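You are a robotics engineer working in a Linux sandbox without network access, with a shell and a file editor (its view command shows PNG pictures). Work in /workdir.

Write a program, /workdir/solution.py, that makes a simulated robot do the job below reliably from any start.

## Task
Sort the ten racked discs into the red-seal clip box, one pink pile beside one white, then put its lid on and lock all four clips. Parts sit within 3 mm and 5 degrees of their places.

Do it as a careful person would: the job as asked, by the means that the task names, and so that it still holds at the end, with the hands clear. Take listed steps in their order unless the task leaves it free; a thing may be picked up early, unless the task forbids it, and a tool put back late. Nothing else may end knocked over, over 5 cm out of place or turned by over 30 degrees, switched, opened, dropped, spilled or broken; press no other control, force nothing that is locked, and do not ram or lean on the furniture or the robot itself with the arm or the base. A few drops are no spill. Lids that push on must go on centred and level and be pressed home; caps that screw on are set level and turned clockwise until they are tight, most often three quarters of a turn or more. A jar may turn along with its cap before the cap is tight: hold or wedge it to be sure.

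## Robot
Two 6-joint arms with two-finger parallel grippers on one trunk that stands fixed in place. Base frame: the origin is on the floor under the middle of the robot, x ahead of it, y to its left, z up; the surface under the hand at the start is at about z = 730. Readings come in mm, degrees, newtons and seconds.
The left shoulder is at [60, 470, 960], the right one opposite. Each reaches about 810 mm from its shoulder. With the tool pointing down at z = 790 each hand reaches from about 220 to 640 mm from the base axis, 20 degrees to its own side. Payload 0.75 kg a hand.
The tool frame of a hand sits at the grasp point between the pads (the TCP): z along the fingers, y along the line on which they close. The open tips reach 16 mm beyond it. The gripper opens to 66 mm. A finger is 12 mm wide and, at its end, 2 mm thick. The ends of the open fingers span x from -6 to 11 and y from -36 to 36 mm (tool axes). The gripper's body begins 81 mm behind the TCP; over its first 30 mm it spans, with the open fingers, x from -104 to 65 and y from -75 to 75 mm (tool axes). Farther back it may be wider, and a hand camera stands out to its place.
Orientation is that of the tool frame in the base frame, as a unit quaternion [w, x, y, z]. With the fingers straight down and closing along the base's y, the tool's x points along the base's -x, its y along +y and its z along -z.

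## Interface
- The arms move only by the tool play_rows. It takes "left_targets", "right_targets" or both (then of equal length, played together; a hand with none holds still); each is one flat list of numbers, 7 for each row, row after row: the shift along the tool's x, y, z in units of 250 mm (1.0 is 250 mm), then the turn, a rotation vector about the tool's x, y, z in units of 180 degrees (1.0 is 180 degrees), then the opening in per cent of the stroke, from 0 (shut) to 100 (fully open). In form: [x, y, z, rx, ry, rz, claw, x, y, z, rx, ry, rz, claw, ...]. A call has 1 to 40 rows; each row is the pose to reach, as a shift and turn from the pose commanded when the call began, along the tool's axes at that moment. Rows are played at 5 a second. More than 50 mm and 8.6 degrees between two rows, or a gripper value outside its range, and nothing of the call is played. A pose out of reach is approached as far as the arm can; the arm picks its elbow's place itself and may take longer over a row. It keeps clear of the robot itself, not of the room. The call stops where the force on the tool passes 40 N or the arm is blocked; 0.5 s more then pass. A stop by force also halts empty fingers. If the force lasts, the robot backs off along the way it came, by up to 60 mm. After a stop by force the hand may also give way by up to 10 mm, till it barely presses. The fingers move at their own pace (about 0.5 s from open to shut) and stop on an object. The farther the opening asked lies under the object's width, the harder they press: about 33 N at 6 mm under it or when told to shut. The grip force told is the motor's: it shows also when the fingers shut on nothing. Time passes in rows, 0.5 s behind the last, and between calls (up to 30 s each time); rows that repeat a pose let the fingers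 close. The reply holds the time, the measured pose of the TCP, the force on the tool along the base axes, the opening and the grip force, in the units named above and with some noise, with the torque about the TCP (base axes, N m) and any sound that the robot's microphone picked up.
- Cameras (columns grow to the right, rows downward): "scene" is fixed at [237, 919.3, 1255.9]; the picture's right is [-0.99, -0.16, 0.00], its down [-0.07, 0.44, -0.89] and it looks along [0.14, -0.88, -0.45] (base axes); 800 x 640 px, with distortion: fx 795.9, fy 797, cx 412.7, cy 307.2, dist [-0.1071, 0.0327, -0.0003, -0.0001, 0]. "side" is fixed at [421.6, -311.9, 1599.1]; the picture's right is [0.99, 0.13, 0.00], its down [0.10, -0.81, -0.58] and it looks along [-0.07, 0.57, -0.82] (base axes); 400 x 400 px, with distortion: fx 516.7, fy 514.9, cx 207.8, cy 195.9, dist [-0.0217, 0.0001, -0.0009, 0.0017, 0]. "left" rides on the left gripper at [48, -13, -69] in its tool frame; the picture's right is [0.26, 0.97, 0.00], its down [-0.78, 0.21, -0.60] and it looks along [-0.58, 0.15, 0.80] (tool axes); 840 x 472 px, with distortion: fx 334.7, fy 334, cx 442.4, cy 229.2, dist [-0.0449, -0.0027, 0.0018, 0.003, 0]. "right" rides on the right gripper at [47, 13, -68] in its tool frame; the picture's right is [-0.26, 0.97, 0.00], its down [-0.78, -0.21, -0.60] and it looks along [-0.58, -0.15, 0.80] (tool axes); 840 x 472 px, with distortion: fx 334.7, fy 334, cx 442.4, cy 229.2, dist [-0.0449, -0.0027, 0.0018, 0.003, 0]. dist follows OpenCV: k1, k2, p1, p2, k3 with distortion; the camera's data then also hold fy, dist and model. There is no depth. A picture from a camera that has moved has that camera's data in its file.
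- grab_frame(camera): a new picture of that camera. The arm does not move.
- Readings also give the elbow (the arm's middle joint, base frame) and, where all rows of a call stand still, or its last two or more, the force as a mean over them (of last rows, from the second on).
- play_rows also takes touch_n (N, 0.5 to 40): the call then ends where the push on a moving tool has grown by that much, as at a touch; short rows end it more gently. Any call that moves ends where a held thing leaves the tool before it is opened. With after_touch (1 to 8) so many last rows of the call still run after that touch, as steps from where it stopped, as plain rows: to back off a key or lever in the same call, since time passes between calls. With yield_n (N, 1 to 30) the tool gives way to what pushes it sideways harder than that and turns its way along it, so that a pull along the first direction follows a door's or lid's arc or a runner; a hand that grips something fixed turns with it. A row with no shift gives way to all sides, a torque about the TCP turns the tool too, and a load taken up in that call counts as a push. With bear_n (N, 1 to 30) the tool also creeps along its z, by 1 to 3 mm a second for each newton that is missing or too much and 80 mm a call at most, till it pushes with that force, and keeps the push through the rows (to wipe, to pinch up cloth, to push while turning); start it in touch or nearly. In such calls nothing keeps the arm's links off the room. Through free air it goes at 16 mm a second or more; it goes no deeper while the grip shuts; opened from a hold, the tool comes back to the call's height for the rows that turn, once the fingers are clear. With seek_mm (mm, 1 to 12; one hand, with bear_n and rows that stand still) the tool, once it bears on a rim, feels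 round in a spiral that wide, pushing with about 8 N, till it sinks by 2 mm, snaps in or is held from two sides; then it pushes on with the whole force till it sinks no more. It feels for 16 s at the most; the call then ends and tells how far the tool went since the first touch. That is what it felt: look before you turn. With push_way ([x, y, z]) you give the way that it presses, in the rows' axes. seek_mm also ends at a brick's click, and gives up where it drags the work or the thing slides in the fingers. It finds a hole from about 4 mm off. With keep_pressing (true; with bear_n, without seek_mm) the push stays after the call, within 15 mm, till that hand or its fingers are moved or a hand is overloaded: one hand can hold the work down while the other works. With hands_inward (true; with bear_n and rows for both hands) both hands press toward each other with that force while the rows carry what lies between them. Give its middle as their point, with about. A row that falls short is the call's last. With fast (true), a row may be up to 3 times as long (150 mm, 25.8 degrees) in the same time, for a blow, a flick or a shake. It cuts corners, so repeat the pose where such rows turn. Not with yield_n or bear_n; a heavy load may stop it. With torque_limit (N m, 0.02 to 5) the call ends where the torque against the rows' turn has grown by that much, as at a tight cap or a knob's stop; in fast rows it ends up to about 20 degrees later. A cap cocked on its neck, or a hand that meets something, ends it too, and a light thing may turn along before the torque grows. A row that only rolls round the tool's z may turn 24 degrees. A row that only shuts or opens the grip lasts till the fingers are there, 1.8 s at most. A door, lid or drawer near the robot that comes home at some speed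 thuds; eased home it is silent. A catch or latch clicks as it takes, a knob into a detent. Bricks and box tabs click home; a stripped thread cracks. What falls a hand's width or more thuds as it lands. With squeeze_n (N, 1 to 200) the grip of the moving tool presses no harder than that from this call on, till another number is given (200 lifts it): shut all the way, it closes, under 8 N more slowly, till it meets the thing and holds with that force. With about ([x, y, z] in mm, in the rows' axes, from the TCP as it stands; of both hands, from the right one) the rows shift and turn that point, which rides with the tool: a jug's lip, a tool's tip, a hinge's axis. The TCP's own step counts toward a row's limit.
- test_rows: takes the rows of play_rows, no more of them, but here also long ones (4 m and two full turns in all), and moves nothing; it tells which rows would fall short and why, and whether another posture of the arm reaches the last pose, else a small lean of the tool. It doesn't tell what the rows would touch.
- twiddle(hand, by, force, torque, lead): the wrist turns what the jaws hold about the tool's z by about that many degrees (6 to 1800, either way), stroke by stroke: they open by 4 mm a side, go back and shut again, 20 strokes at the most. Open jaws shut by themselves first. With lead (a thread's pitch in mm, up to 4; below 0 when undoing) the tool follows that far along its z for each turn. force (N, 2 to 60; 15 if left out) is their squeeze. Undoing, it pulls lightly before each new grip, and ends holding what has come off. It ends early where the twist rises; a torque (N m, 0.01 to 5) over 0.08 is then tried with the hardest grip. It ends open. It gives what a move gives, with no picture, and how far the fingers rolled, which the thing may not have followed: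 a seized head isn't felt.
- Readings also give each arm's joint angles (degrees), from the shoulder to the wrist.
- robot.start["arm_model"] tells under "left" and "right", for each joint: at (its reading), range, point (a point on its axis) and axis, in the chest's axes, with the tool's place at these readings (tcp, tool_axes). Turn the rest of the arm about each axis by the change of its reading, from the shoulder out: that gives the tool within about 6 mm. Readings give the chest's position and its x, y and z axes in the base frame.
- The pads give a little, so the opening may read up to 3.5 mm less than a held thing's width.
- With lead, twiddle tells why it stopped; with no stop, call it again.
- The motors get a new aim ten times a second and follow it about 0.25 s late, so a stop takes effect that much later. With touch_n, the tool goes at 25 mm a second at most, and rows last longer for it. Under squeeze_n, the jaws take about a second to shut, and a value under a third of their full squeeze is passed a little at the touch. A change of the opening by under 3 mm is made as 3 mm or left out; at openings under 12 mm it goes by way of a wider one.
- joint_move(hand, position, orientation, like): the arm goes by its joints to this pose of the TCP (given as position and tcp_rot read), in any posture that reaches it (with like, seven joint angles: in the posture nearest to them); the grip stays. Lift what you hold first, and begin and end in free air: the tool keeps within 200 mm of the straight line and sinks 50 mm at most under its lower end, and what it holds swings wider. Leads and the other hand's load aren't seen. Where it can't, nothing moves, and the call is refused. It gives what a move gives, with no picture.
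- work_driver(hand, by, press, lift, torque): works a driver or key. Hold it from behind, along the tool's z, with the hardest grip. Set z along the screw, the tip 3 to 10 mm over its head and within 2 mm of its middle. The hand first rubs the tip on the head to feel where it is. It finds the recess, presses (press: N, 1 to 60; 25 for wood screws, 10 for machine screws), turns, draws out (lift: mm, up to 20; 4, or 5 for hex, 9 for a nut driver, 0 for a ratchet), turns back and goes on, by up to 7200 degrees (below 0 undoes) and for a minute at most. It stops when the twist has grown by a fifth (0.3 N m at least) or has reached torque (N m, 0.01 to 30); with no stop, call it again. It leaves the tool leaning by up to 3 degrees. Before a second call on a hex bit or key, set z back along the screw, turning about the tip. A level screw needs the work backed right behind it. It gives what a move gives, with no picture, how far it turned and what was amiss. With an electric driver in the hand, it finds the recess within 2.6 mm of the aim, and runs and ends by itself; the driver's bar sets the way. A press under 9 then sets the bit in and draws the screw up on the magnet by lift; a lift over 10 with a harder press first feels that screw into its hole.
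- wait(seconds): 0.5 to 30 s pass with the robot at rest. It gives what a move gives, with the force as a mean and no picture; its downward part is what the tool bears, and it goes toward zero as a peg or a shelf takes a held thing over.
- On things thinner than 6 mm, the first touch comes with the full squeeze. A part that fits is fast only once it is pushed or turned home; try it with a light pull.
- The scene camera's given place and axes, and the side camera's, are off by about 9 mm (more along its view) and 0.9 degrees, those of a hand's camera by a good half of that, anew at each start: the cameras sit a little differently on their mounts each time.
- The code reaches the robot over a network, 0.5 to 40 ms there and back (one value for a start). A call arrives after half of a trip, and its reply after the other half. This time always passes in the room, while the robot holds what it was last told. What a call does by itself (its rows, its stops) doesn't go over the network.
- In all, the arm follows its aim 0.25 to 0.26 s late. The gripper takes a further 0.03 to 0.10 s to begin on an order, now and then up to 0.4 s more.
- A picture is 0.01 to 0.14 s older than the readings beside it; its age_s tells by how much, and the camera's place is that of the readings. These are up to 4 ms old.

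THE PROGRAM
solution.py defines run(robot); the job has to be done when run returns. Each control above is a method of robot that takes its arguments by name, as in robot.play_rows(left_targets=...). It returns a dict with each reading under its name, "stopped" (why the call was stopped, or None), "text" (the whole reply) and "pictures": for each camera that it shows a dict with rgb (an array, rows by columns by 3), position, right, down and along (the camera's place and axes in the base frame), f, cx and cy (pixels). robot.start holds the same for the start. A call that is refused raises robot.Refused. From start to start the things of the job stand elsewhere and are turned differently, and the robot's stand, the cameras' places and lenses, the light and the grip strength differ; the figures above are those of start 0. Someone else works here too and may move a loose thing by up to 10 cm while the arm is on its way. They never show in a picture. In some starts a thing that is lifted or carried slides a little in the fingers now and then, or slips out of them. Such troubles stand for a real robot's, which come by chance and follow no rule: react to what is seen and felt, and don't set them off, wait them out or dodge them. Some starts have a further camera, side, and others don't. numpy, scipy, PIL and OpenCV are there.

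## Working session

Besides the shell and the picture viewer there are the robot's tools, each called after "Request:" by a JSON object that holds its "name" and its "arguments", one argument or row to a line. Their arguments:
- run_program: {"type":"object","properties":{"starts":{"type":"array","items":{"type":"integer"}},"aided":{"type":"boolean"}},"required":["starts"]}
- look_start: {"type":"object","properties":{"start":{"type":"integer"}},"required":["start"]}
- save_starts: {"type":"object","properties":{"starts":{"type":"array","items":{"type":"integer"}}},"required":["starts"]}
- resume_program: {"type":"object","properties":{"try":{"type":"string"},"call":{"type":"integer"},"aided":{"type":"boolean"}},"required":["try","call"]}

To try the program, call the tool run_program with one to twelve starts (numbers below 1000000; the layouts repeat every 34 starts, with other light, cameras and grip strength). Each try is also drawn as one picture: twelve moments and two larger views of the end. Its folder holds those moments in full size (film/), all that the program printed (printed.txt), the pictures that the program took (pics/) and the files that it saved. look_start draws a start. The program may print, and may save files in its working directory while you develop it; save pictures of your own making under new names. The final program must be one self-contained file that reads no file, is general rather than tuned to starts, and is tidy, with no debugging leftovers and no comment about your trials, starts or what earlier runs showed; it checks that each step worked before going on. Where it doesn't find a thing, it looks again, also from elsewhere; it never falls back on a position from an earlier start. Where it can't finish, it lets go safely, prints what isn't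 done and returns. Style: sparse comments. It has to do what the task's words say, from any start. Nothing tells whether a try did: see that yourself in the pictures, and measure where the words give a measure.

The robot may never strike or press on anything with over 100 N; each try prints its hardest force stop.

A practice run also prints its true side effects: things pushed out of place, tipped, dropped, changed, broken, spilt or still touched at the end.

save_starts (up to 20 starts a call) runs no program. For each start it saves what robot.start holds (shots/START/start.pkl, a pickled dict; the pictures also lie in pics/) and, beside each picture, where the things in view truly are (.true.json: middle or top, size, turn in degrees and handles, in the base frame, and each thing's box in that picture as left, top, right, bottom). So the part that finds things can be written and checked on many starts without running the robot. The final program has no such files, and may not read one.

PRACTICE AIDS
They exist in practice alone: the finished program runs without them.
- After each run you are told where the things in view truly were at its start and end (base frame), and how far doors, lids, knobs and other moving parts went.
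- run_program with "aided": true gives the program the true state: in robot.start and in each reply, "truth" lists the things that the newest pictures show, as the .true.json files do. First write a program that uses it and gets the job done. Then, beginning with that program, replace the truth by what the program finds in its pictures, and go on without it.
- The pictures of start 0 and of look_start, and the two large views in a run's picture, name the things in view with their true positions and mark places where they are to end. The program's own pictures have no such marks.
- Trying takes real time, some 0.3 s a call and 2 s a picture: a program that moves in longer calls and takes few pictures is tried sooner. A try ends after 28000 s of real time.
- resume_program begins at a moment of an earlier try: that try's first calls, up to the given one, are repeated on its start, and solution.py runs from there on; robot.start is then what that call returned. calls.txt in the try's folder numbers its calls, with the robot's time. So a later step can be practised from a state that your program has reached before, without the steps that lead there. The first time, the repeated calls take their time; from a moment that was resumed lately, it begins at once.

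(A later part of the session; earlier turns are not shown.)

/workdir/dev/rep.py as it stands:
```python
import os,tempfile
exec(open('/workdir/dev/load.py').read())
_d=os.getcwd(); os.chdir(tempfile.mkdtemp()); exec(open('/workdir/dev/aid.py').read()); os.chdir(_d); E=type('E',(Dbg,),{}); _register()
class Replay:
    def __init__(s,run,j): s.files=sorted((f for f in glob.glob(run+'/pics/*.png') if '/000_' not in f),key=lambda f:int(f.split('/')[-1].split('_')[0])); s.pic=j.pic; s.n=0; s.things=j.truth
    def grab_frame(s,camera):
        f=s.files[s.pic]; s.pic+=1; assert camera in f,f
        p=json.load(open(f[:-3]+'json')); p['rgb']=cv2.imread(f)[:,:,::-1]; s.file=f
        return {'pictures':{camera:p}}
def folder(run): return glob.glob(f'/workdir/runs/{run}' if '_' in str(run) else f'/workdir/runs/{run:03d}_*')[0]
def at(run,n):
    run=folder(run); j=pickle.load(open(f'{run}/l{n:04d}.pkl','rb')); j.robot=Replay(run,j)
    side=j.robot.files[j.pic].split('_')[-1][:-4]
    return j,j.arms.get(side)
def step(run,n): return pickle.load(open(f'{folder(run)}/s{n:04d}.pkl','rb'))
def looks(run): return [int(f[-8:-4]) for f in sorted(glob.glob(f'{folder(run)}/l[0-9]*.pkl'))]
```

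```bash
cd /workdir && cat dev/src/30_world.py dev/src/20_arm.py
```

```text
# ------------------------------------------------------------------- world

RESTING = np.array([1, 1, 0.01, 0.01, 0.01, 0.6])
SLIDING = {"disc": np.array([1.2, 0.2, 6, 0.3, 0, 0.3]), "lid": np.array([4, 4, 4, 4, 4, 3])}
FACE = np.vstack([circle(r, n) for r, n in ((8, 5), (16, 10), (23, 14), (29, 18))])


class Thing:
    """Something whose pose is tracked, relative to the base, to a tool or to another thing."""

    def __init__(self, kind):
        self.kind = kind
        self.parent = self.local = None
        self.height = TABLE + (LID_ON_BLOCK if kind == "lid" else 0)
        self.share, self.count, self.visible = 0.0, 0, 0
        self.tracked = True
        self.slid = np.zeros(3)

    @property
    def pose(self):
        return self.local if self.parent is None else self.parent.pose @ self.local


class Disc:
    """One of the ten discs, with the colour seen on it so far."""

    def __init__(self, rack, slot):
        self.rack, self.seat = rack, shift(0, slot, DISC_IN_RACK)
        self.red = self.weight = 0.0

    @property
    def colour(self):
        return "pink" if self.red > 0.1 * self.weight else "white"


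class World:
    """A Kalman filter over the arms' errors, the cameras and the things."""

    def __init__(self, arms):
        self.arms = arms
        self.racks = [Thing("rack"), Thing("rack")]
        self.box, self.lid = Thing("box"), Thing("lid")
        self.disc = Thing("disc")
        self.piles = {"pink": Thing("disc"), "white": Thing("disc")}
        self.wall = Thing("wall")
        self.wall.local, self.wall.tracked, self.wall_score = shift(530, 0, TABLE), False, 0
        self.loose = [*self.racks, self.box, self.lid]
        self.things = [*self.loose, self.disc, *self.piles.values(), self.wall]
        self.cameras = {side: Thing("camera") for side in SIDES}
        self.racked = [Disc(rack, slot) for rack in self.racks for slot in SLOTS]
        self.current = None
        self.block_pose = None
        self.block, first = {}, 0
        for key in [*arms.values(), *self.cameras.values(), *self.things]:
            self.block[key] = slice(first, first + (len(ARM_DOUBT) if isinstance(key, Arm) else 6))
            first = self.block[key].stop
        self.cover = np.zeros((first, first))
        for side, arm in arms.items():
            self.doubt(arm, ARM_DOUBT)
            self.place(self.cameras[side], arm.given_mount, np.zeros(6), arm)

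    def doubt(self, key, sigma):
        self.cover[self.block[key], self.block[key]] += np.diag(np.square(sigma))

    def place(self, thing, local, sigma=np.zeros(6), parent=None):
        thing.local, thing.parent = local, parent
        self.cover[self.block[thing]] = self.cover[:, self.block[thing]] = 0
        self.doubt(thing, sigma)

    def travelled(self, arm, angles):
        """The part of a joint's error that varies with posture is forgotten as the joint turns."""
        keep = np.exp(-abs(angles) / 25)
        fade = np.ones(len(self.cover))
        fade[self.block[arm]][15:] = keep
        self.cover *= np.outer(fade, fade)
        self.doubt(arm, np.r_[np.zeros(15), REST_DOUBT * np.sqrt(1 - keep ** 2)])
        arm.error[15:] *= keep

    def frame(self, key, state, known):
        """The pose of a tool or thing at this state, and its change with the state."""
        if key not in known:
            block, slope = self.block[key], np.zeros((6, len(state)))
            if isinstance(key, Arm):
                T, slope[:, block] = key.locate(state[block])
            else:
                T, slope[:, block] = key.local @ twist(state[block]), np.eye(6)
                if key.parent is not None:
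                    above, moves = self.frame(key.parent, state, known)
                    T, slope = above @ T, slope + adjoint(T) @ moves
            known[key] = T, slope
        return known[key]

    def predict(self, view):
        view.pose = self.cameras[view.name].pose

    def standing(self):
        """The discs outside the box whose places are known, with their poses."""
        found = [(d, d.rack.pose @ d.seat) for d in self.racked
                 if d.rack.local is not None and d is not self.current]
        return found + [(self.current, self.disc.pose)] if self.current else found

    def drop_disc(self):
        self.current = self.disc.parent = self.disc.local = None

    def hidden(self, eye, P, thing=None):
        hidden = np.zeros(len(P), bool)
        for _, T in self.standing():
            hidden |= behind_disc(T, eye, P)
        if isinstance(self.lid.parent, Arm) and thing is not self.lid:
            hidden |= behind_lid(self.lid.pose, eye, P)
        return hidden

    def outline(self, view, thing):
        T, eye = thing.pose, view.pose[:3, 3]
        edges = OUTLINES[thing.kind](apply(inv(T), eye))
        P = apply(T, edges.points)
        hidden = self.hidden(eye, P, thing)
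        if thing.parent in self.racks:
            hidden |= P[:, 2] < TABLE + RACK[2] + 3
        return edges.only(~hidden)

    def fit(self, view, things, guess=True):
        """Fits the state to a picture, and notes for each thing how well it agrees."""
        outlines = {thing: self.outline(view, thing) for thing in things}
        outlines = {thing: edges for thing, edges in outlines.items() if len(edges.points)}
        for thing in things:
            thing.share, thing.count, thing.visible = 0.0, 0, 0

        # Each outline may also be a little off in this picture alone.
        n = len(self.cover)
        slack = [0.15 + 0.001 * norm(thing.pose[:3, 3] - view.pose[:3, 3]) for thing in outlines]
        prior = block_diag(self.cover, np.diag(np.square(np.outer(slack, (1, 1, 2, 0.7, 0.7, 0.5)).ravel())))

        def matches(state, reach):
            known, pairs = {}, []
            camera, slope = self.frame(self.cameras[view.name], state, known)
            for i, (thing, edges) in enumerate(outlines.items()):
                own = slice(n + 6 * i, n + 6 * i + 6)
                T, moves = self.frame(thing, state, known)
                match = Match(view, edges, inv(camera) @ T @ twist(state[own]), reach)
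                J = match.by_camera @ slope + match.by_thing @ moves
                J[:, own] = match.by_thing
                pairs.append((match, J))
            return pairs

        zero = np.zeros(len(prior))
        if not outlines:
            return zero, self.cover
        state, spread = gamble(matches, prior, zero) if guess else (zero, 9)
        tries = [settle(matches, prior, state, spread)]
        for _ in range(3 if spread > 10 else 0):
            if agreement(tries[-1][2])[0] > 0.85:
                break
            again = gamble(matches, prior, tries[-1][0] * RNG.integers(2))[0]
            tries.append(settle(matches, prior, again, spread))
        state, cover, pairs = max(tries, key=lambda t: agreement(t[2])[1])
        for thing, (match, _) in zip(outlines, pairs):
            thing.count, thing.visible = int(match.good.sum()), int(match.visible.sum())
            thing.share = thing.count / max(thing.visible, 1)
            # A thing that has slid along one of its sides still fits that side.
            for side in () if thing.kind == "disc" else (match.lengthwise, ~match.lengthwise):
                if (match.visible & side).sum() >= 10:
                    thing.share = min(thing.share, 1.4 * match.good[match.visible & side].mean())
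        return state[:n], cover[:n, :n]

    def update(self, view, things=None):
        """Takes in a picture. Things that do not lie on its edges are left out; returns the others."""
        things = [t for t in things or self.things if t.local is not None and t.tracked]
        for thing in things:
            if thing.parent is None:
                self.doubt(thing, 0.12 * RESTING)
        while things:
            state, cover = self.fit(view, things)
            bad = [t for t in things if t.share < 0.55 and t.count]
            if not bad:
                self.accept(state, cover)
                break
            things.remove(min(bad, key=lambda t: t.share))
        self.predict(view)
        seen = [t for t in things if t.count >= (10 if t.kind == "disc" else 16)]
        self.read_colours(view, seen)
        return seen

    def accept(self, state, cover):
        self.cover = (cover + cover.T) / 2
        for key, block in self.block.items():
            if isinstance(key, Arm):
                key.error += state[block]
            elif key.local is not None:
                key.local = key.local @ twist(state[block])

    def read_colours(self, view, seen):
        eye, red = view.pose[:3, 3], view.channels["red"]
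        grey = np.median(red[::4, ::4])
        for disc, T in self.standing():
            if (self.disc if disc is self.current else disc.rack) not in seen:
                continue
            P = apply(T, FACE)
            uv = view.pixels(P)
            keep = view.shows(uv) & ~self.hidden(eye, P) & (P[:, 2] > TABLE + RACK[2] + 6)
            distance = norm(eye - T[:3, 3])
            width = 2 * DISC_R * view.focal[0] * abs((eye - T[:3, 3]) @ T[:3, 1]) / distance ** 2
            if keep.sum() >= 6 and width > 9:
                weight = keep.mean() * min(width, 40)
                disc.red += weight * np.clip(np.median(sample(red, uv[keep])) - grey, -0.05, 0.25)
                disc.weight += weight

    def follow_slide(self, view, thing):
        """Seeks a held thing that may have slid in the fingers. Returns whether it was found."""
        before = self.cover.copy()
        self.doubt(thing, SLIDING[thing.kind])
        state, cover = self.fit(view, [thing])
        found = thing.share > 0.78 and thing.count >= 15
        self.cover = before
        if found:
            self.accept(state, cover)
        return found

    def find(self, view, thing, near=None):
        """Looks for a thing all over the table, or near a pose. Returns whether it was found."""
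        before, best = (thing.local, self.cover.copy(), thing.count, thing.visible), None
        for T in candidates(view, thing, near):
            if near is not None and T[:, 0] @ near[:, 0] < 0:
                T = T @ spin(0, 0, 180)
            if any(overlap(thing.kind, T, t) for t in self.loose if t is not thing):
                continue
            self.place(thing, T, (60, 60, 0.3, 0.1, 0.1, 20))
            state, cover = self.fit(view, [thing], guess=False)
            enough = thing.share > 0.7 and thing.count >= (52 if thing.kind == "rack" else 66)
            if enough and (best is None or thing.count * thing.share > best[0]):
                best = (thing.count * thing.share, T, state, cover, thing.count, thing.visible)
        if best is None:
            thing.local, self.cover, thing.count, thing.visible = before
            return False
        _, thing.local, state, cover, thing.count, thing.visible = best
        self.accept(state, cover)
        self.predict(view)
        return True

    def find_wall(self, view):
        """Takes the wall's place from this picture if it shows there better than in any before."""
        score, T = table_edge(view, self.lid.pose)
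        if score > max(self.wall_score, 4):
            # The wall shares the errors of the lid, beside which it was seen.
            wall, lid, A = self.block[self.wall], self.block[self.lid], adjoint(inv(self.lid.pose) @ T)
            self.cover[wall] = A @ self.cover[lid]
            self.cover[:, wall] = self.cover[:, lid] @ A.T
            self.wall.local, self.wall_score = T, score


def overlap(kind, T, other):
    """Whether a thing at T would lie well inside another."""
    if other.local is None or other.parent is not None or not other.tracked:
        return False
    size = {"rack": RACK[:2], "box": BOX[:2], "lid": LID}
    inner = grid((-0.7, -0.35, 0, 0.35, 0.7), (-0.7, 0, 0.7), (0,)) * (*size[kind], 1)
    return bool((abs(apply(inv(other.pose) @ T, inner)[:, :2]) < size[other.kind] - 5).all(1).any())


def candidates(view, thing, near=None, count=6):
    """The poses at which the thing's rectangle best fits the picture as laid out on the table."""
    cell = 2.0
    middle, half = ((430, 110), 235) if near is None else (near[:2, 3], 125)
    axis = (np.arange(2 * half + 1) - half) * cell
    gx, gy = np.meshgrid(axis, axis)
    channel, heights, size = {"rack": ("wood", (0, RACK[2]), RACK[:2]), "box": ("light", (57.5,), (77, 49.5)),
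                              "lid": ("red", (0,), (76.6, 49.3))}[thing.kind]
    layers = []
    for z in heights:
        uv = view.pixels(np.stack([gx + middle[0], gy + middle[1], 0 * gx + thing.height + z], -1))
        layer = cv2.GaussianBlur(sample(view.channels[channel], uv), (0, 0), 0.7)
        layers.append(np.where(view.shows(uv), layer / view.floor[channel], np.nan).astype(np.float32))
    peaks = []
    for yaw in range(0, 180, 3):
        R = about("z", yaw)[:2, :2]
        warp = np.c_[R, half - R @ (half, half)]
        maps = [cv2.warpAffine(m, warp, m.shape, flags=cv2.INTER_LINEAR | cv2.WARP_INVERSE_MAP,
                               borderValue=np.nan) for m in layers]
        eye = R.T @ (view.pose[:2, 3] - middle)
        score = 0
        for k, sign in itertools.product((0, 1), (1, -1)):
            if thing.kind == "rack":
                low, high = (np.roll(m, 2 * sign, 1 - k) - np.roll(m, -2 * sign, 1 - k) for m in maps)
                edge = np.where((eye[k] - (gx, gy)[k]) * sign > 0, low, high) / 6
            else:
                edge = (maps[0] - np.maximum(np.roll(maps[0], 3, 1 - k), np.roll(maps[0], -3, 1 - k))) / 2
            edge = np.nan_to_num(np.clip(edge, -0.3, 1))
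            length = int(2 * (size[1 - k] - 8) / cell) | 1
            line = cv2.blur(edge, (1, length) if k == 0 else (length, 1))
            line = cv2.dilate(line, np.ones((1, 3) if k == 0 else (3, 1)))
            score = score + np.roll(line, -sign * round(size[k] / cell), 1 - k)
        for _ in range(3):
            row, col = np.unravel_index(score.argmax(), score.shape)
            peaks.append((score[row, col], *(R @ (axis[col], axis[row]) + middle), yaw))
            score[max(row - 12, 0):row + 13, max(col - 12, 0):col + 13] = -9
    kept = []
    for _, x, y, yaw in sorted(peaks, reverse=True):
        again = any(np.hypot(x - a, y - b) < 20 and abs((yaw - c + 90) % 180 - 90) < 20 for a, b, c in kept)
        if 180 < x < 720 and not again and len(kept) < count:
            kept.append((x, y, yaw))
    return [level(x, y, thing.height, yaw) for x, y, yaw in kept]


def table_edge(view, lid):
    """How clearly the grey table meets the lighter, warmer wall behind the lid, and the frame of that edge."""
    xs, found = np.arange(42, 240, 2.0), []
    P = grid(xs, np.arange(-380, 381, 8.0), (0,))
    for yaw in np.arange(-3, 3.1, 0.5):
        T = level(*lid[:2, 3], TABLE, yaw)
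        uv = view.pixels(apply(T, P)).reshape(len(xs), -1, 2)
        clear = view.shows(uv) & ~behind_lid(lid, view.pose[:3, 3], apply(T, P)).reshape(len(xs), -1)
        tint = sample(view.channels["light"], uv) + 5 * sample(view.channels["wood"], uv)
        score = (np.clip(tint[4:] - tint[:-4], -0.4, 0.4) * clear[4:] * clear[:-4]).sum(1)
        score = np.convolve(score, np.ones(3) / 3, "same")
        found.append((score.max(), T @ shift(xs[2 + score.argmax()], 0, 0)))
    return max(found, key=lambda edge: edge[0])


def flap_haze(view, lid, k):
    """How much lighter than the table it is where flap k would stand out; None if the picture cannot tell."""
    F = lid @ spin(0, 0, 90 * k) @ shift(HINGE[k % 2], 0, 1)
    eye = apply(inv(F), view.pose[:3, 3])
    P = grid((7, 10, 13, 26, 29, 32), np.linspace(-0.7, 0.7, 11) * FLAP_HALF[k % 2], (0,))
    uv = view.pixels(apply(F, P)).reshape(6, 11, 2)
    light, wood = (sample(view.channels[name], uv) for name in ("light", "wood"))
    usable = view.shows(uv).all(0) & (np.ptp(wood, axis=0) < 0.1) & (np.ptp(light[3:], axis=0) < 0.15)
    if eye[0] > 0.15 * eye[2] or usable.sum() < 5:
        return None
    return np.median((light[:3].min(0) - light[3:].mean(0))[usable])


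# -------------------------------------------------------------------- arms

UPPER, FORE, HAND, KINK = np.hypot(300, 60), 300.0, 200.0, np.degrees(np.arctan2(60, 300))
STROKE = 66.0
JOINT_LOW = np.array([-170, -95, 22, -165, 14, -166])
JOINT_HIGH = np.array([170, 72 + KINK, 160, 165, 118, 166])
JOINT_MIDDLE = np.array([0, 30, 90, 0, 60, 0])
STIFFNESS = np.array([67, 250, 230, 30, 50, 8.0])
# Errors of the readings: joint offsets, joint gains, a shift of the tool, and a rest that varies with posture.
REST_DOUBT = np.array([0.07, 0.06, 0.07, 0.14, 0.14, 0.14])
ARM_DOUBT = np.r_[1.8, 1.2, 1.5, 3.5, 4.0, 3.0, [0.7] * 6, 0.7, 0.7, 3.0, REST_DOUBT]


def about(axis, angle):
    c, s = np.cos(np.radians(angle)), np.sin(np.radians(angle))
    return np.array([[c, 0, s], [0, 1, 0], [-s, 0, c]] if axis == "y" else [[c, -s, 0], [s, c, 0], [0, 0, 1]])


class Arm:
    """Kinematics of one arm, and what is known of how it differs from its readings."""

    def __init__(self, side, start):
        self.side = side
        self.shoulder = np.add(start["chest position"], start["arm_model"][side]["point"][1])
        self.read(start)
        self.command = self.joints.copy()
        self.asked = self.opening
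        self.given_mount = inv(self.forward(self.joints)) @ View(side, start["pictures"][side]).given
        self.error = np.zeros(len(ARM_DOUBT))
        self.trim = np.zeros((2, 6))
        self.in_step = False
        self.whim = 0.0

    def read(self, reply):
        w, x, y, z = reply[self.side + "_tcp_rot"]
        T = pose(Rotation.from_quat([x, y, z, w]).as_matrix(), reply[self.side + "_position"])
        self.joints = self.inverse(T)
        self.opening = reply[self.side + "_gripper_width"]
        self.force = np.array(reply[self.side + "_wrist_force"])

    def elbow(self, q):
        return self.shoulder + about("z", q[0]) @ about("y", q[1])[:, 2] * UPPER

    def forward(self, q):
        R = about("z", q[0]) @ about("y", q[1] + q[2])
        wrist = self.elbow(q) + R[:, 2] * FORE
        R = R @ about("z", q[3]) @ about("y", q[4]) @ about("z", q[5])
        return pose(R, wrist + R[:, 2] * HAND)

    def inverse(self, T):
        """Joint angles with the elbow up; out of reach, those of the stretched arm."""
        w = T[:3, 3] - T[:3, 2] * HAND - self.shoulder
        waist, out = np.degrees(np.arctan2(w[1], w[0])), np.hypot(w[0], w[1])
        bend = np.arccos(np.clip((w @ w - UPPER ** 2 - FORE ** 2) / (2 * UPPER * FORE), -1, 1))
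        lean = np.arctan2(out, w[2]) - np.arctan2(FORE * np.sin(bend), UPPER + FORE * np.cos(bend))
        M = (about("z", waist) @ about("y", np.degrees(lean + bend))).T @ T[:3, :3]
        return np.r_[waist, np.degrees([lean, bend, np.arctan2(M[1, 2], M[0, 2]),
                                        np.arccos(np.clip(M[2, 2], -1, 1)), np.arctan2(M[2, 1], -M[2, 0])])]

    def true_joints(self, q, error):
        return q + error[:6] + error[6:12] * np.radians(q - JOINT_MIDDLE) + error[15:]

    def true_pose(self, q):
        return self.forward(self.true_joints(q, self.error)) @ shift(*self.error[12:15])

    @property
    def pose(self):
        return self.true_pose(self.joints)

    def locate(self, change):
        """The tool's true pose with a change to the errors, and how it varies with them."""
        error = self.error + change
        q, end = self.true_joints(self.joints, error), shift(*error[12:15])
        T = self.forward(q) @ end
        J = np.array([untwist(inv(T) @ self.forward(q + 0.01 * e) @ end) / 0.01 for e in np.eye(6)]).T
        return T, np.c_[J, J * np.radians(self.joints - JOINT_MIDDLE), np.eye(6, 3), J]

    def aim(self, T):
        """The readings at which the tool truly has pose T."""
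        q = wanted = self.inverse(T @ shift(*-self.error[12:15]))
        for _ in range(2):
            q = q + wanted - self.true_joints(q, self.error)
        return q

    def reaches(self, q):
        return bool((q > JOINT_LOW).all() and (q < JOINT_HIGH).all())

    def bearing(self, T, force):
        """The command at which the fingertips, held up at pose T, press with this force."""
        q = self.aim(T)
        at = apply(self.forward(q), TIP)
        J = np.array([apply(self.forward(q + 0.01 * e), TIP) - at for e in np.eye(6)]) / np.radians(10)
        return q - self.lags(q).mean(0) + np.degrees(J @ force / STIFFNESS)

    def lags(self, q):
        """How far each joint rests from its command after turning forward, and after turning back."""
        def energy(q):
            T = self.forward(q)
            return 1.2 * self.elbow(q)[2] + 0.5 * apply(T, (0, 0, -HAND))[2] + 0.9 * apply(T, (-8, 0, -110))[2]

        rest = energy(q)
        load = np.array([rest - energy(q + 0.01 * e) for e in np.eye(6)]) / np.radians(0.01) / 300
        middle = np.array([0, 0.22, 0.16, 0, -0.05, 0]) + load * (0, 0.31, 0.21, 2.6, 1.5, 0)
        play = np.array([0.17, 0.4, 0.5, 0.25, 0.27, 0.2]) + load * (0, 0.13, 0, 0, 0, 0)
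        return np.array([middle - play, middle + play]) + self.trim

    def commands(self, path):
        """Commands that lead the sticky joints along a path of readings."""
        q, command, out = self.joints.copy(), self.command.copy(), []
        for i, goal in enumerate(path):
            if i % 4 == 0 or i == len(path) - 1:
                lags = self.lags(goal)
            moves = abs(goal - q) > 0.03
            command = np.where(moves, goal - np.where(goal > q, lags[0], lags[1]), command)
            q = np.where(moves, goal, q)
            out.append(command)
        return out

    def rows(self, commands, openings):
        home = inv(self.forward(self.command))
        rows = []
        for q, opening in zip(commands, openings):
            step = untwist(home @ self.forward(q))
            rows += [*step[:3] / 250, *step[3:] / 180, np.clip(100 * opening / STROKE, 0, 100)]
        return [float(v) for v in rows]
```

```bash
cd /workdir && cat dev/src/40_plan.py && for f in aid clipaid full e8 e15 e18; do echo "### $f"; cat dev/$f.py; done; cat dev/kstat.py dev/piles.py dev/sub.py
```

```text
# ---------------------------------------------------------------- planning

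class Solid:
    """A convex part that rides with the tool, and the extra room it should be given."""

    def __init__(self, points, room):
        hull = ConvexHull(points)
        self.points, self.room = hull.points[hull.vertices], room
        self.planes = np.unique(hull.equations.round(4), axis=0)

    def distance(self, P):
        return (P @ self.planes[:, :3].T + self.planes[:, 3]).max(1).min()


FINGER = [Solid(FINGER_HULLS[0], 0), Solid(np.vstack([FINGER_HULLS[1], grid((-28, 24), (2, 30), (-81,))]), 1)]
PALM = [Solid(grid((-22, 22), (-75, 75), (-111, -81)), 6),
        Solid(grid((-38, 38), (-36, 36), (-235, -111)), 6),
        Solid(np.vstack([grid((-125, -90), (-23, 23), (-150, -93)), grid((-20,), (-23, 23), (-150, -110))]), 6),
        Solid(grid((20, 68), (-30, 30), (-100, -62)), 4)]
LID_SHAPE = np.vstack([grid((-1, 1), (-1, 1), (-7.5, 3)) * (*half, 1) for half in
                       (LID, (HINGE[0] + FLAP_LENGTH, FLAP_HALF[0]), (FLAP_HALF[1], HINGE[1] + FLAP_LENGTH))])
DISC_SHAPE = np.vstack([circle(DISC_R, 12) + Y, circle(DISC_R, 12) - Y])


def border(hx, hy, z, step):
    xs, ys = (np.linspace(-h, h, int(2 * h / step) + 2) for h in (hx, hy))
    return np.vstack([grid(xs, (-hy, hy), (z,)), grid((-hx, hx), ys, (z,))])


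CLOUDS = {"rack": np.vstack([border(RACK[0] - d, RACK[1], RACK[2], 9) for d in (0, 20)]),
          "box": np.vstack([border(79, 51.5, 60, 5), border(74.4, 46.9, 60, 4), border(73.8, 46.3, 42, 9)]),
          "lid": np.vstack([border(*LID, 3, 7), border(HINGE[0] + FLAP_LENGTH, FLAP_HALF[0] - 8, 3, 9),
                            border(FLAP_HALF[1] - 10, HINGE[1] + FLAP_LENGTH, 3, 9)]),
          "block": border(*BLOCK, 7),
          "disc": np.vstack([circle(DISC_R, 40), circle(22, 14)])}


class Room:
    """What a hand must keep clear of, as the world stands now."""

    def __init__(self, world, skip=(), held=None):
        clouds = [grid((BENCH_EDGE,), np.arange(-500, 600, 10), (BENCH_TOP,))]
        clouds += [apply(t.pose, CLOUDS[t.kind]) for t in world.loose
                   if t.local is not None and not isinstance(t.parent, Arm) and t not in skip]
        clouds += [apply(T, CLOUDS["disc"]) for disc, T in world.standing()
                   if disc is not world.current or not isinstance(world.disc.parent, Arm)]
        if world.block_pose is not None:
            clouds.append(apply(world.block_pose, CLOUDS["block"]))
        self.points, self.to_wall = np.vstack(clouds), -inv(world.wall.pose)[0]
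        self.load = []
        if held is not None:
            self.load = [Solid(apply(held.local, LID_SHAPE if held.kind == "lid" else DISC_SHAPE), 0)]

    def clearance(self, T, opening):
        P = apply(inv(T), self.points)
        P = np.vstack([P[norm(P - (0, 0, -60), axis=1) < 230], (0, 0, 999)])
        least = np.inf
        for solids, sign, out in ((PALM + self.load, 1, 0), (FINGER, 1, opening / 2), (FINGER, -1, opening / 2)):
            mirror = np.array([1, sign, 1])
            for solid in solids:
                x, y, z = apply(T, (solid.points + out * Y) * mirror).T
                wall = self.to_wall[0] * x + self.to_wall[1] * y + self.to_wall[3]
                fixed = np.min([z - TABLE, wall, np.maximum(x - BENCH_EDGE, z - BENCH_TOP)])
                least = min(least, min(fixed, solid.distance(P * mirror - out * Y)) - solid.room)
        return least


def crowded(world, thing):
    """Whether a rack, or the lid with the box under it, all but touches something else."""
    own = apply(thing.pose, CLOUDS["box" if thing is world.lid else "rack"])[:, :2]
    others = [apply(t.pose, CLOUDS[t.kind]) for t in world.loose if t is not thing and t.parent is None]
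    others = np.vstack([*others, apply(world.block_pose, CLOUDS["block"])])
    return own[:, 0].min() < BENCH_EDGE + 4 or distance_matrix(own, others[:, :2]).min() < 6


def strain(arm, q):
    """How awkward a posture is, and how far it lies from the present one."""
    near_limit = np.maximum(14 - np.minimum(q - JOINT_LOW, JOINT_HIGH - q), 0).sum()
    return 0.5 * near_limit + 0.02 * abs(q[3]) + 0.01 * abs(q[5]) + 0.008 * abs(q - arm.joints).sum()


def choose(arm, room, options, opening, need=2.0, ample=10.0):
    """The best of (cost, poses, plan) options that the arm reaches with room to spare: (cost, plan) or None."""
    ranked = []
    for cost, poses, plan in options:
        postures = []
        for T in poses:
            postures.append(arm.aim(T))
            if not arm.reaches(postures[-1]):
                break
        else:
            if abs(np.diff(postures, axis=0)).max(initial=0) < 60:
                cost += max(strain(arm, q) for q in postures) + arm.whim * RNG.random()
                ranked.append((cost, poses, plan))
    best = None
    for cost, poses, plan in sorted(ranked, key=lambda option: option[0]):
        if best and cost >= best[0]:
            break
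        clearance = np.inf
        for T, width in zip(poses, np.broadcast_to(opening, len(poses))):
            clearance = min(clearance, room.clearance(T, width))
            if clearance < need:
                break
        cost += 10 * max(ample - clearance, 0) / (ample - need)
        if clearance >= need and (best is None or cost < best[0]):
            best = cost, plan
    return best


def joint_path(arm, a, b, step=36.0):
    middle = arm.forward((a + b) / 2)
    length, angle = np.add(gap(arm.forward(a), middle), gap(middle, arm.forward(b)))
    n = int(max(2, np.ceil(length / step), np.ceil(angle / 6.5), np.ceil(abs(b - a).max() / 9)))
    return [a + (b - a) * i / n for i in range(1, n + 1)]


def raised(arm, q, height):
    T = arm.forward(q)
    inward = unit((arm.shoulder - T[:3, 3]) * (1, 1, 0))
    return np.clip(arm.inverse(shift(*height * (Z + 0.4 * inward)) @ T), JOINT_LOW, JOINT_HIGH)


def route(arm, room, goal, opening):
    """A path of readings to the goal, as low and direct as leaves room on the way."""
    start = arm.joints
    ends = [room.clearance(arm.true_pose(q), opening) for q in (start, goal)]
    best = None
    for first, last in ((0, 0), (40, 0), (0, 40), (40, 40), (90, 40), (40, 90), (90, 90), (150, 150), (230, 230)):
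        stations = [start] + [raised(arm, q, h) for q, h in ((start, first), (goal, last)) if h] + [goal]
        path = [q for a, b in zip(stations, stations[1:]) for q in joint_path(arm, a, b)]
        spare = min(room.clearance(arm.true_pose(q), opening)
                    - min(24, ends[0] - 2 + 2 * (i + 1), ends[1] - 2 + 2 * (len(path) - 1 - i))
                    for i, q in enumerate(path))
        if spare >= 0:
            return path
        if best is None or spare > best[0]:
            best = spare, path
    if best[0] < -14:
        raise Trouble("no clear way for the arm")
    return best[1]


def sighting(R, mount, target, distance, aside):
    """The tool's pose, turned by R, at which its camera sees the target clear of the fingers."""
    return pose(R, target - R @ (mount[:3, 3] * (1, 0, 1) + distance * unit(np.array([-0.36, aside, 1]))))
### aid


import re,pickle,time,sys,types,os,traceback
np.set_printoptions(precision=1,suppress=True,linewidth=200)
_m=types.ModuleType('sol'); sys.modules['sol']=_m
def _register():
    for _n,_c in list(globals().items()):
        if isinstance(_c,type) and _c.__module__ in(__name__,'sol','builtins') and _n in('Arm','World','Thing','Disc','Job','Dbg','E','View','Trouble'):
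            _c.__module__='sol'; setattr(_m,_n,_c)
_log=open('log.txt','w',buffering=1)
def log(*a): print(*a,file=_log)
def truth(rep):
    t=rep.get('truth',[]); return t['things'] if isinstance(t,dict) else t
class Proxy:
    def __init__(s,r,n=0): s._r=r; s.n=n; s.t=0; s.pic=0; s.reply=r.start; s.things=[]; s.known={re.sub(r'[-\d.]+','',l)[:25] for l in r.start['text'].split('\n')}
    def __getattr__(s,k):
        a=getattr(s._r,k)
        if k in('start','Refused'): return a
        def call(*x,**kw):
            s.n+=1; rep=a(*x,**kw); s.reply=rep; s.t=rep.get("time_s",s.t)
            if k=='grab_frame': s.things=truth(rep); s.pic+=1
            extra=[l[:200] for l in rep['text'].split('\n') if 'heard' in l or re.sub(r'[-\d.]+','',l)[:25] not in s.known]
            s.known|={re.sub(r'[-\d.]+','',l)[:25] for l in extra}
            if extra or rep['stopped']: log(f'   #{s.n}',k,rep['stopped'],extra)
            return rep
        return call
def mark(view,world,name,seen=()):
    im=(255*(np.clip(view.rgb[:,:,::-1],0,255)/255.)**.7).astype(np.uint8).copy()
    for t in world.things:
        if t.local is None or not t.tracked: continue
        uv=view.pixels(apply(t.pose,world.outline(view,t).points))
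        for p in uv[view.shows(uv)] if len(uv) else ():
            if abs(p).max()<2000: cv2.circle(im,(int(p[0]*16),int(p[1]*16)),12,(0,255,0) if t in seen else (0,0,255),-1,cv2.LINE_AA,4)
    cv2.imwrite(name+'.jpg',im,[1,88])
def terr(T,t): return np.r_[T[:2,3]-t['centre'][:2],(heading(T)-t['yaw']+90)%180-90]
class Done(Exception): pass
class Dbg(Job):
    def lid_misfit(s):
        m=super().lid_misfit(); log('  misfit',np.round(m,1),untwist(inv(s.world.box.pose)@s.world.lid.pose),[(t['centre'],t['yaw'],t['tilt']) for t in s.robot.things if t['name'].startswith('red-seal')]); return m
    most=7; stop_at=None
    def names(s):
        w=s.world; return {w.racks[0]:'r0',w.racks[1]:'r1',w.box:'box',w.lid:'lid',w.disc:'disc',w.piles['pink']:'P',w.piles['white']:'W',w.wall:'wall'}
    def save(s,name):
        r=s.robot; s.robot=None; v=s.__dict__.pop('view',None); s.pic=r.pic; s.truth=r.things; _register(); pickle.dump(s,open(name+'.pkl','wb')); s.robot=r; s.view=v
    def look(s,arm,*a,**k):
        s.save(f'l{s.robot.n+1:04d}')
        b=arm.pose; t=time.process_time(); seen=super().look(arm,*a,**k); t=time.process_time()-t; s.report(arm,b,seen,t); return seen
    def report(s,arm,b,seen,t):
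        w=s.world; n=s.robot.n; mark(s.view,w,f'v{n:04d}',seen); N=s.names()
        o=f'  #{n} {arm.side[0]} t{t:.1f} o{arm.opening:.1f} corr{arm.pose[:3,3]-b[:3,3]} '+' '.join(f"{'' if x in seen else '!'}{N[x]}:{x.count}/{x.visible}" for x in w.things if x.local is not None and x.tracked and (x.visible>=10 or x in seen))
        for x,nm in((w.box,'red-seal clip box'),(w.lid,'red-seal lid')):
            for tr in s.robot.things:
                if tr['name']==nm and x.local is not None and x in seen: o+=f' E{N[x]}{terr(x.pose,tr)}'
        if isinstance(w.disc.parent,Arm): o+=f' held{untwist(w.disc.local)[:4]}'
        B=s.true_box()
        if isinstance(w.disc.parent,Arm) and B is not None and norm(w.disc.pose[:2,3]-B[:2,3])<100:
            e=(inv(w.box.pose)@w.disc.pose)[:3,3]; ds=[apply(inv(B),t['centre']) for t in s.robot.things if t['name']=='greeting disc']
            if ds: o+=f' inbox{e} err{e-min(ds,key=lambda d:norm(d-e))}'
        if isinstance(w.lid.parent,Arm): o+=f' heldlid{w.lid.local[:3,3]} tilt{np.degrees(w.lid.pose[2,:2])}'
        log(o)
    def next_step(s):
        f=super().next_step()
        if f is None: return None
        if f.__name__==s.stop_at: s.save(f's{s.robot.n:04d}'); log('stop',s.robot.n); raise Done()
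        def step():
            r=s.robot; s.save(f's{r.n:04d}')
            w=s.world
            log(f'== #{r.n} {f.__name__} t={r.t:.0f} wall={w.wall.pose[0,3]:.0f},{w.wall.pose[1,3]:.0f},{heading(w.wall.pose):.1f},s{w.wall_score:.0f}',' '.join(f'{d.red/max(d.weight,1):.2f}' for d in w.racked+[w.current]*bool(w.current)))
            try: f()
            except Trouble as e:
                log('TROUBLE',e); s.nt=getattr(s,'nt',0)+1
                if s.nt>=s.most: raise Done()
                raise
            s.after(f.__name__)
        return step
    def true_box(s):
        B=[t for t in s.robot.things if t['name']=='red-seal clip box']
        if not B or s.world.box.local is None: return None
        B=level(*B[0]['centre'][:2],TABLE,B[0]['yaw'])
        return B@spin(0,0,180) if B[:,0]@s.world.box.pose[:,0]<0 else B
    def plan_lay(s,arm,colour,held):
        b=super().plan_lay(arm,colour,held)
        if s.world.disc.parent is arm: log('  plan',colour,b)
        return b
    def after(s,name):
        w=s.world; B=s.true_box()
        if name=='lay_disc' and B is not None:
            ds=[(apply(inv(B),t['centre']),t['tilt']) for t in s.robot.things if t['name']=='greeting disc']
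            log('  true piles',' '.join(f'{p}'+('' if t in(0,180) else f'T{t}') for p,t in sorted(ds,key=lambda d:(d[0][0]>0,d[0][2])) if abs(p[0])<75 and abs(p[1])<50))
        if name=='lay_disc': log('  est piles',[p.local[:2,3] for p in w.piles.values() if p.local is not None])
def revive(robot,path):
    _register(); j=pickle.load(open(path,'rb')); j.robot=Proxy(robot,int(path[-8:-4])); return j
def guarded(f):
    try: f()
    except Done: pass
    except Exception: log(traceback.format_exc()); print(traceback.format_exc()[-900:])
### clipaid
def flaps(j): return ' '.join(f"{t['name'][8:11]}{t['now']:.1f}" for t in j.robot.things if 'dot' in t['name'])
def state(j,arm,k,what):
    rep=j.robot.last
    v=j.picture(arm.side); mark(v,j.world,f'v{j.robot.n:04d}'); w=j.world
    F=inv(w.lid.pose@spin(0,0,90*k)@shift(HINGE[k%2],0,0))@arm.pose
    tips=sorted((apply(F,TIP+s*arm.opening/2*Y) for s in(1,-1)),key=lambda p:p[0])
    log(f'  #{j.robot.n}',what,f"o{arm.opening:.1f} g{rep[arm.side+'_grasp_force']:.0f} f{arm.force@(w.lid.pose@spin(0,0,90*k))[:3,:3]} in{tips[0][::2]} out{tips[1][::2]} roll{np.degrees(np.arcsin(-F[0,2])):.1f}",flaps(j),[(t['centre'],t['tilt']) for t in j.robot.things if t['name'].startswith('red-seal')])


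### full
def run(robot):
    guarded(Dbg(Proxy(robot)).work)
### e8
def lidtruth(j): return [(t['centre'],t['yaw'],t['tilt']) for t in j.robot.things if t['name']=='red-seal lid']
class E(Dbg):
    skip=1
    def take(s,reply): s.robot.last=reply; super().take(reply)
    def push(s,arm,c,o):
        super().push(arm,c,o); r=s.robot.last; log(f'   #{s.robot.n} push o{arm.opening:.1f}/{o[-1]:.1f}',r.get(arm.side+'_grasp_force'),arm.force)
    def squeeze_flap(s,arm,k,plan):
        log('   clip',arm.side,k,plan); return super().squeeze_flap(arm,k,plan)
    def after(s,name):
        if name=='lock_clip': log('   flaps',flaps(s),lidtruth(s))
    def next_step(s):
        r=s.world.racked; s.world.racked=[]
        try: return super().next_step()
        finally: s.world.racked=r
def run(robot):
    j=E(Proxy(robot)); j.stop_at=None; j.most=5; guarded(j.work)
### e15
def lidtruth(j):
    T=[t for t in j.robot.things if t['name'].startswith('red-seal')]
    return [(t['centre'],t['yaw'],t['tilt']) for t in T]
class E(Dbg): pass
def rub(j,arm,press,radius,tw):
    w=j.world; room=Room(w,[w.lid,w.box]); L=level(*w.lid.pose[:2,3],TABLE+LID_ON_BOX,heading(w.lid.pose))
    grips=[spin(0,0,yaw)@up(-1)@DOWN@shift(*-TIP) for yaw in (90,-90)]
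    G=choose(arm,room,[(0,[L@G,up(45)@L@G],G) for G in grips],60)[1]
    j.travel(arm,up(45)@L@G,60); j.look(arm); L=level(*w.lid.pose[:2,3],TABLE+LID_ON_BOX,heading(w.lid.pose))
    j.straight(arm,up(2)@L@G,step=6)
    j.push(arm,[arm.bearing(L@G,-press*Z)]*3,[60]*3)
    for a0 in (0,360):
        cs=[arm.bearing(L@level(radius*np.cos(np.radians(a)),radius*np.sin(np.radians(a)),0,tw*np.sin(np.radians(2.5*a)))@G,-press*Z) for a in range(a0,a0+360,20)]
        j.push(arm,cs,[60]*len(cs)); log('  rubbed',(inv(L)@arm.pose@shift(*TIP))[:3,3])
    j.push(arm,[arm.bearing(L@G,-press*Z)]*2,[60]*2)
    j.straight(arm,up(45)@arm.pose,step=9); w.doubt(w.lid,(3,3,2,1,1,2)); j.sight(arm,w.lid,arm.pose[:3,:3],STROKE); log('  after',press,radius,lidtruth(j))
def run(robot):
    n=min((401,442,486),key=lambda n:abs({401:569,442:620,486:677}[n]-robot.start['time_s']))
    j=revive(robot,f'/workdir/runs/042_start26/s{n:04d}.pkl'); arm=j.arms['left']
    def go():
        for press,radius in ((4,4),(7,6)):
            rub(j,arm,press,radius,3)
    guarded(go)
### e18
class E(Dbg):
    def take(s,reply): s.robot.last=reply; super().take(reply)
    def st(j,arm,k,what):
        rep=j.robot.last; j.robot.grab_frame(camera=arm.side); w=j.world; T=j.robot.things
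        if what=='touch': j.L0=w.lid.pose@spin(0,0,90*k)
        F=inv(j.L0@shift(HINGE[k%2],0,0))@arm.pose; R=j.L0[:3,:3]
        tips=sorted((apply(F,TIP+s*arm.opening/2*Y) for s in(1,-1)),key=lambda p:p[0])
        b=np.mean([t['centre'] for t in T if t['name'].startswith('red-seal')],0)@R
        ds=np.array(sorted((t['centre'] for t in T if t['name']=='greeting disc'),key=lambda c:c[2]))@R
        if what=='touch': j.b0,j.d0,j.nd=b,ds.mean(0) if len(ds) else 0,len(ds)
        d=(ds.mean(0)-j.d0-(b-j.b0))[0] if len(ds)==j.nd>0 else np.nan
        fl=[t['now'] for t in T if 'dot' in t['name'] and norm(np.array(t['pivot'])-apply(j.L0,(HINGE[k%2],0,0)))<25]
        log(f"J {what} o{arm.opening:.1f} g{rep[arm.side+'_grasp_force']:.0f} in{tips[0][0]:.1f},{tips[0][2]:.1f} out{tips[1][0]:.1f},{tips[1][2]:.1f} box{(b-j.b0)[0]:.1f} slip{d:.1f} top{(ds[-1]-ds.mean(0))[:2] if len(ds) else 0} f{fl[0] if fl else -1:.0f}",'CLICK'*('click' in rep['text']))
def resumed(robot):
    run,n=min(STATES,key=lambda k:norm(np.r_[robot.start['time_s']-STATES[k]]))
    j=revive(robot,f'/workdir/runs/{run}/s{n:04d}.pkl'); j.__class__=E; j.nt=0; return j
STATES={('042_start7',437):573,('042_start0',355):459,('042_start21',373):489}
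def clips(j,n=4):
    def go():
        for _ in range(n):
            if j.open_clips:
                try: j.lock_clip()
                except Trouble as e: log('J TROUBLE',e)
    guarded(go)
STATES={('042_start0',405):540}
E.save=lambda s,n:None
E.report=lambda *a:None
def tr(j):
    T=j.robot.things; b=[t for t in T if t['name']=='red-seal lid'][0]; ds=[t['centre'] for t in T if t['name']=='greeting disc']
    return np.array(b['centre']),b['yaw'],(np.mean(ds,0)-b['centre'] if len(ds)==10 else np.full(3,np.nan))
def run(robot):
    j=resumed(robot); w=j.world; arm=j.arms['left']
    def go():
        V=[(0,0),(0,12),(8,0),(8,12)]
        for i in range(120):
            yaw,lean=V[i%4]; k=(1,3)[(i//4)%2]
            try:
                G=[(abs(arm.aim(w.lid.pose@straddle(k,FLAP_ARC[0],-48,0,f,0)[0])[5]),f) for f in (90,-90)]
                plan=(-48,RNG.uniform(-5,5),min(G)[1]+yaw*RNG.choice((1,-1)),lean*RNG.choice((1,-1)))
                grip,width=straddle(k,FLAP_ARC[0],*plan)
                if i%4==0: j.arrive(arm,lambda:up(45)@w.lid.pose@grip,w.lid,width)
                else: j.straight(arm,up(35)@w.lid.pose@grip,opening=width)
                b0,y0,d0=tr(j)
                j.straight(arm,up(12)@w.lid.pose@grip,w.lid.pose@grip,step=5); j.clicks=0
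                class C(int):
                    def __eq__(a,b): return False
                j.clicks=C(0); _t=j.take
                j.take=lambda r:(_t(r),setattr(j,'clicks',C(0)))
                stop=''
                try: j.squeeze_flap(arm,k,plan)
                except Trouble as e: stop='STOP'; j.withdraw()
                del j.take
                w.doubt(w.lid,4*RESTING)
                if w.lid not in j.look(arm): j.sight(arm,w.lid,arm.pose[:3,:3])
                b,y,d=tr(j); log('K',i,k,yaw,lean,round(norm(b-b0),1),round((y-y0+90)%180-90),round(norm(d-d0),1),stop,b)
            except Trouble as e:
                log('K trouble',e); j.withdraw(); j.lost=False
    guarded(go)
import sys,collections
D=collections.defaultdict(list)
for f in sys.argv[1:]:
  for l in open(f'/workdir/runs/{f}/log.txt'):
    if l.startswith('K trouble') or 'Error' in l: print(l[:120].strip())
    elif l.startswith('K '):
        p=l.split(); D[p[3],p[4]].append(f"{float(p[5]):.0f}"+(f"r{p[6]}" if abs(int(p[6]))>2 else '')+(f"s{p[7]}" if float(p[7])>2 else '')+('!' if 'STOP' in l else '')); last=l
for k,v in D.items(): print(k,len(v),' '.join(v))
print(last)
# piles.py RUN... : true top discs in the box frame, whenever they change
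exec(open('/workdir/dev/rep.py').read())
def tops(truth,ref):
    B=[t for t in truth if t['name']=='red-seal clip box']
    if not B: return None
    B=level(*B[0]['centre'][:2],TABLE,B[0]['yaw']); B=B if B[:,0]@ref[:,0]>0 else B@spin(0,0,180)
    ds=[apply(inv(B),t['centre']) for t in truth if t['name']=='greeting disc']; ds=[d for d in ds if abs(d[0])<75 and abs(d[1])<50 and d[2]<30]
    return B,sorted(ds,key=lambda d:(d[0]>0,d[2]))
for run in sys.argv[1:]:
    print(run); last=None
    for f in sorted(glob.glob(folder(run)+'/s0*.pkl')):
        j=pickle.load(open(f,'rb'))
        if j.world.racked or j.world.current or j.world.box.local is None: continue
        r=tops(j.truth,j.world.box.pose)
        if r and len(r[1])>=8:
            dev=[d[:2]-(np.sign(d[0])*PILE_X,0) for d in r[1]]
            print('  ',f[-8:-4],Job.next_step(j).__name__ if Job.next_step(j) else '',r[0][:2,3],round(heading(r[0])),' '.join(f'{a:.0f},{b:.0f}' for a,b in dev).replace('-0','0'),'max %.1f'%norm(dev,axis=1).max())
def sub(p,*pairs):
    import glob
    p=glob.glob('/workdir/dev/src/'+p+'*')[0] if p[0].isdigit() else '/workdir/dev/'+p
    s=open(p).read()
    for a,b in pairs:
        assert a in s,(p,a)
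        s=s.replace(a,b)
    open(p,'w').write(s)
def between(p,a,b,new):
    import glob
    p=glob.glob('/workdir/dev/src/'+p+'*')[0] if p[0].isdigit() else '/workdir/dev/'+p
    s=open(p).read(); i=s.index(a); j=s.index(b,i) if b else len(s)
    open(p,'w').write(s[:i]+new+s[j:])
```

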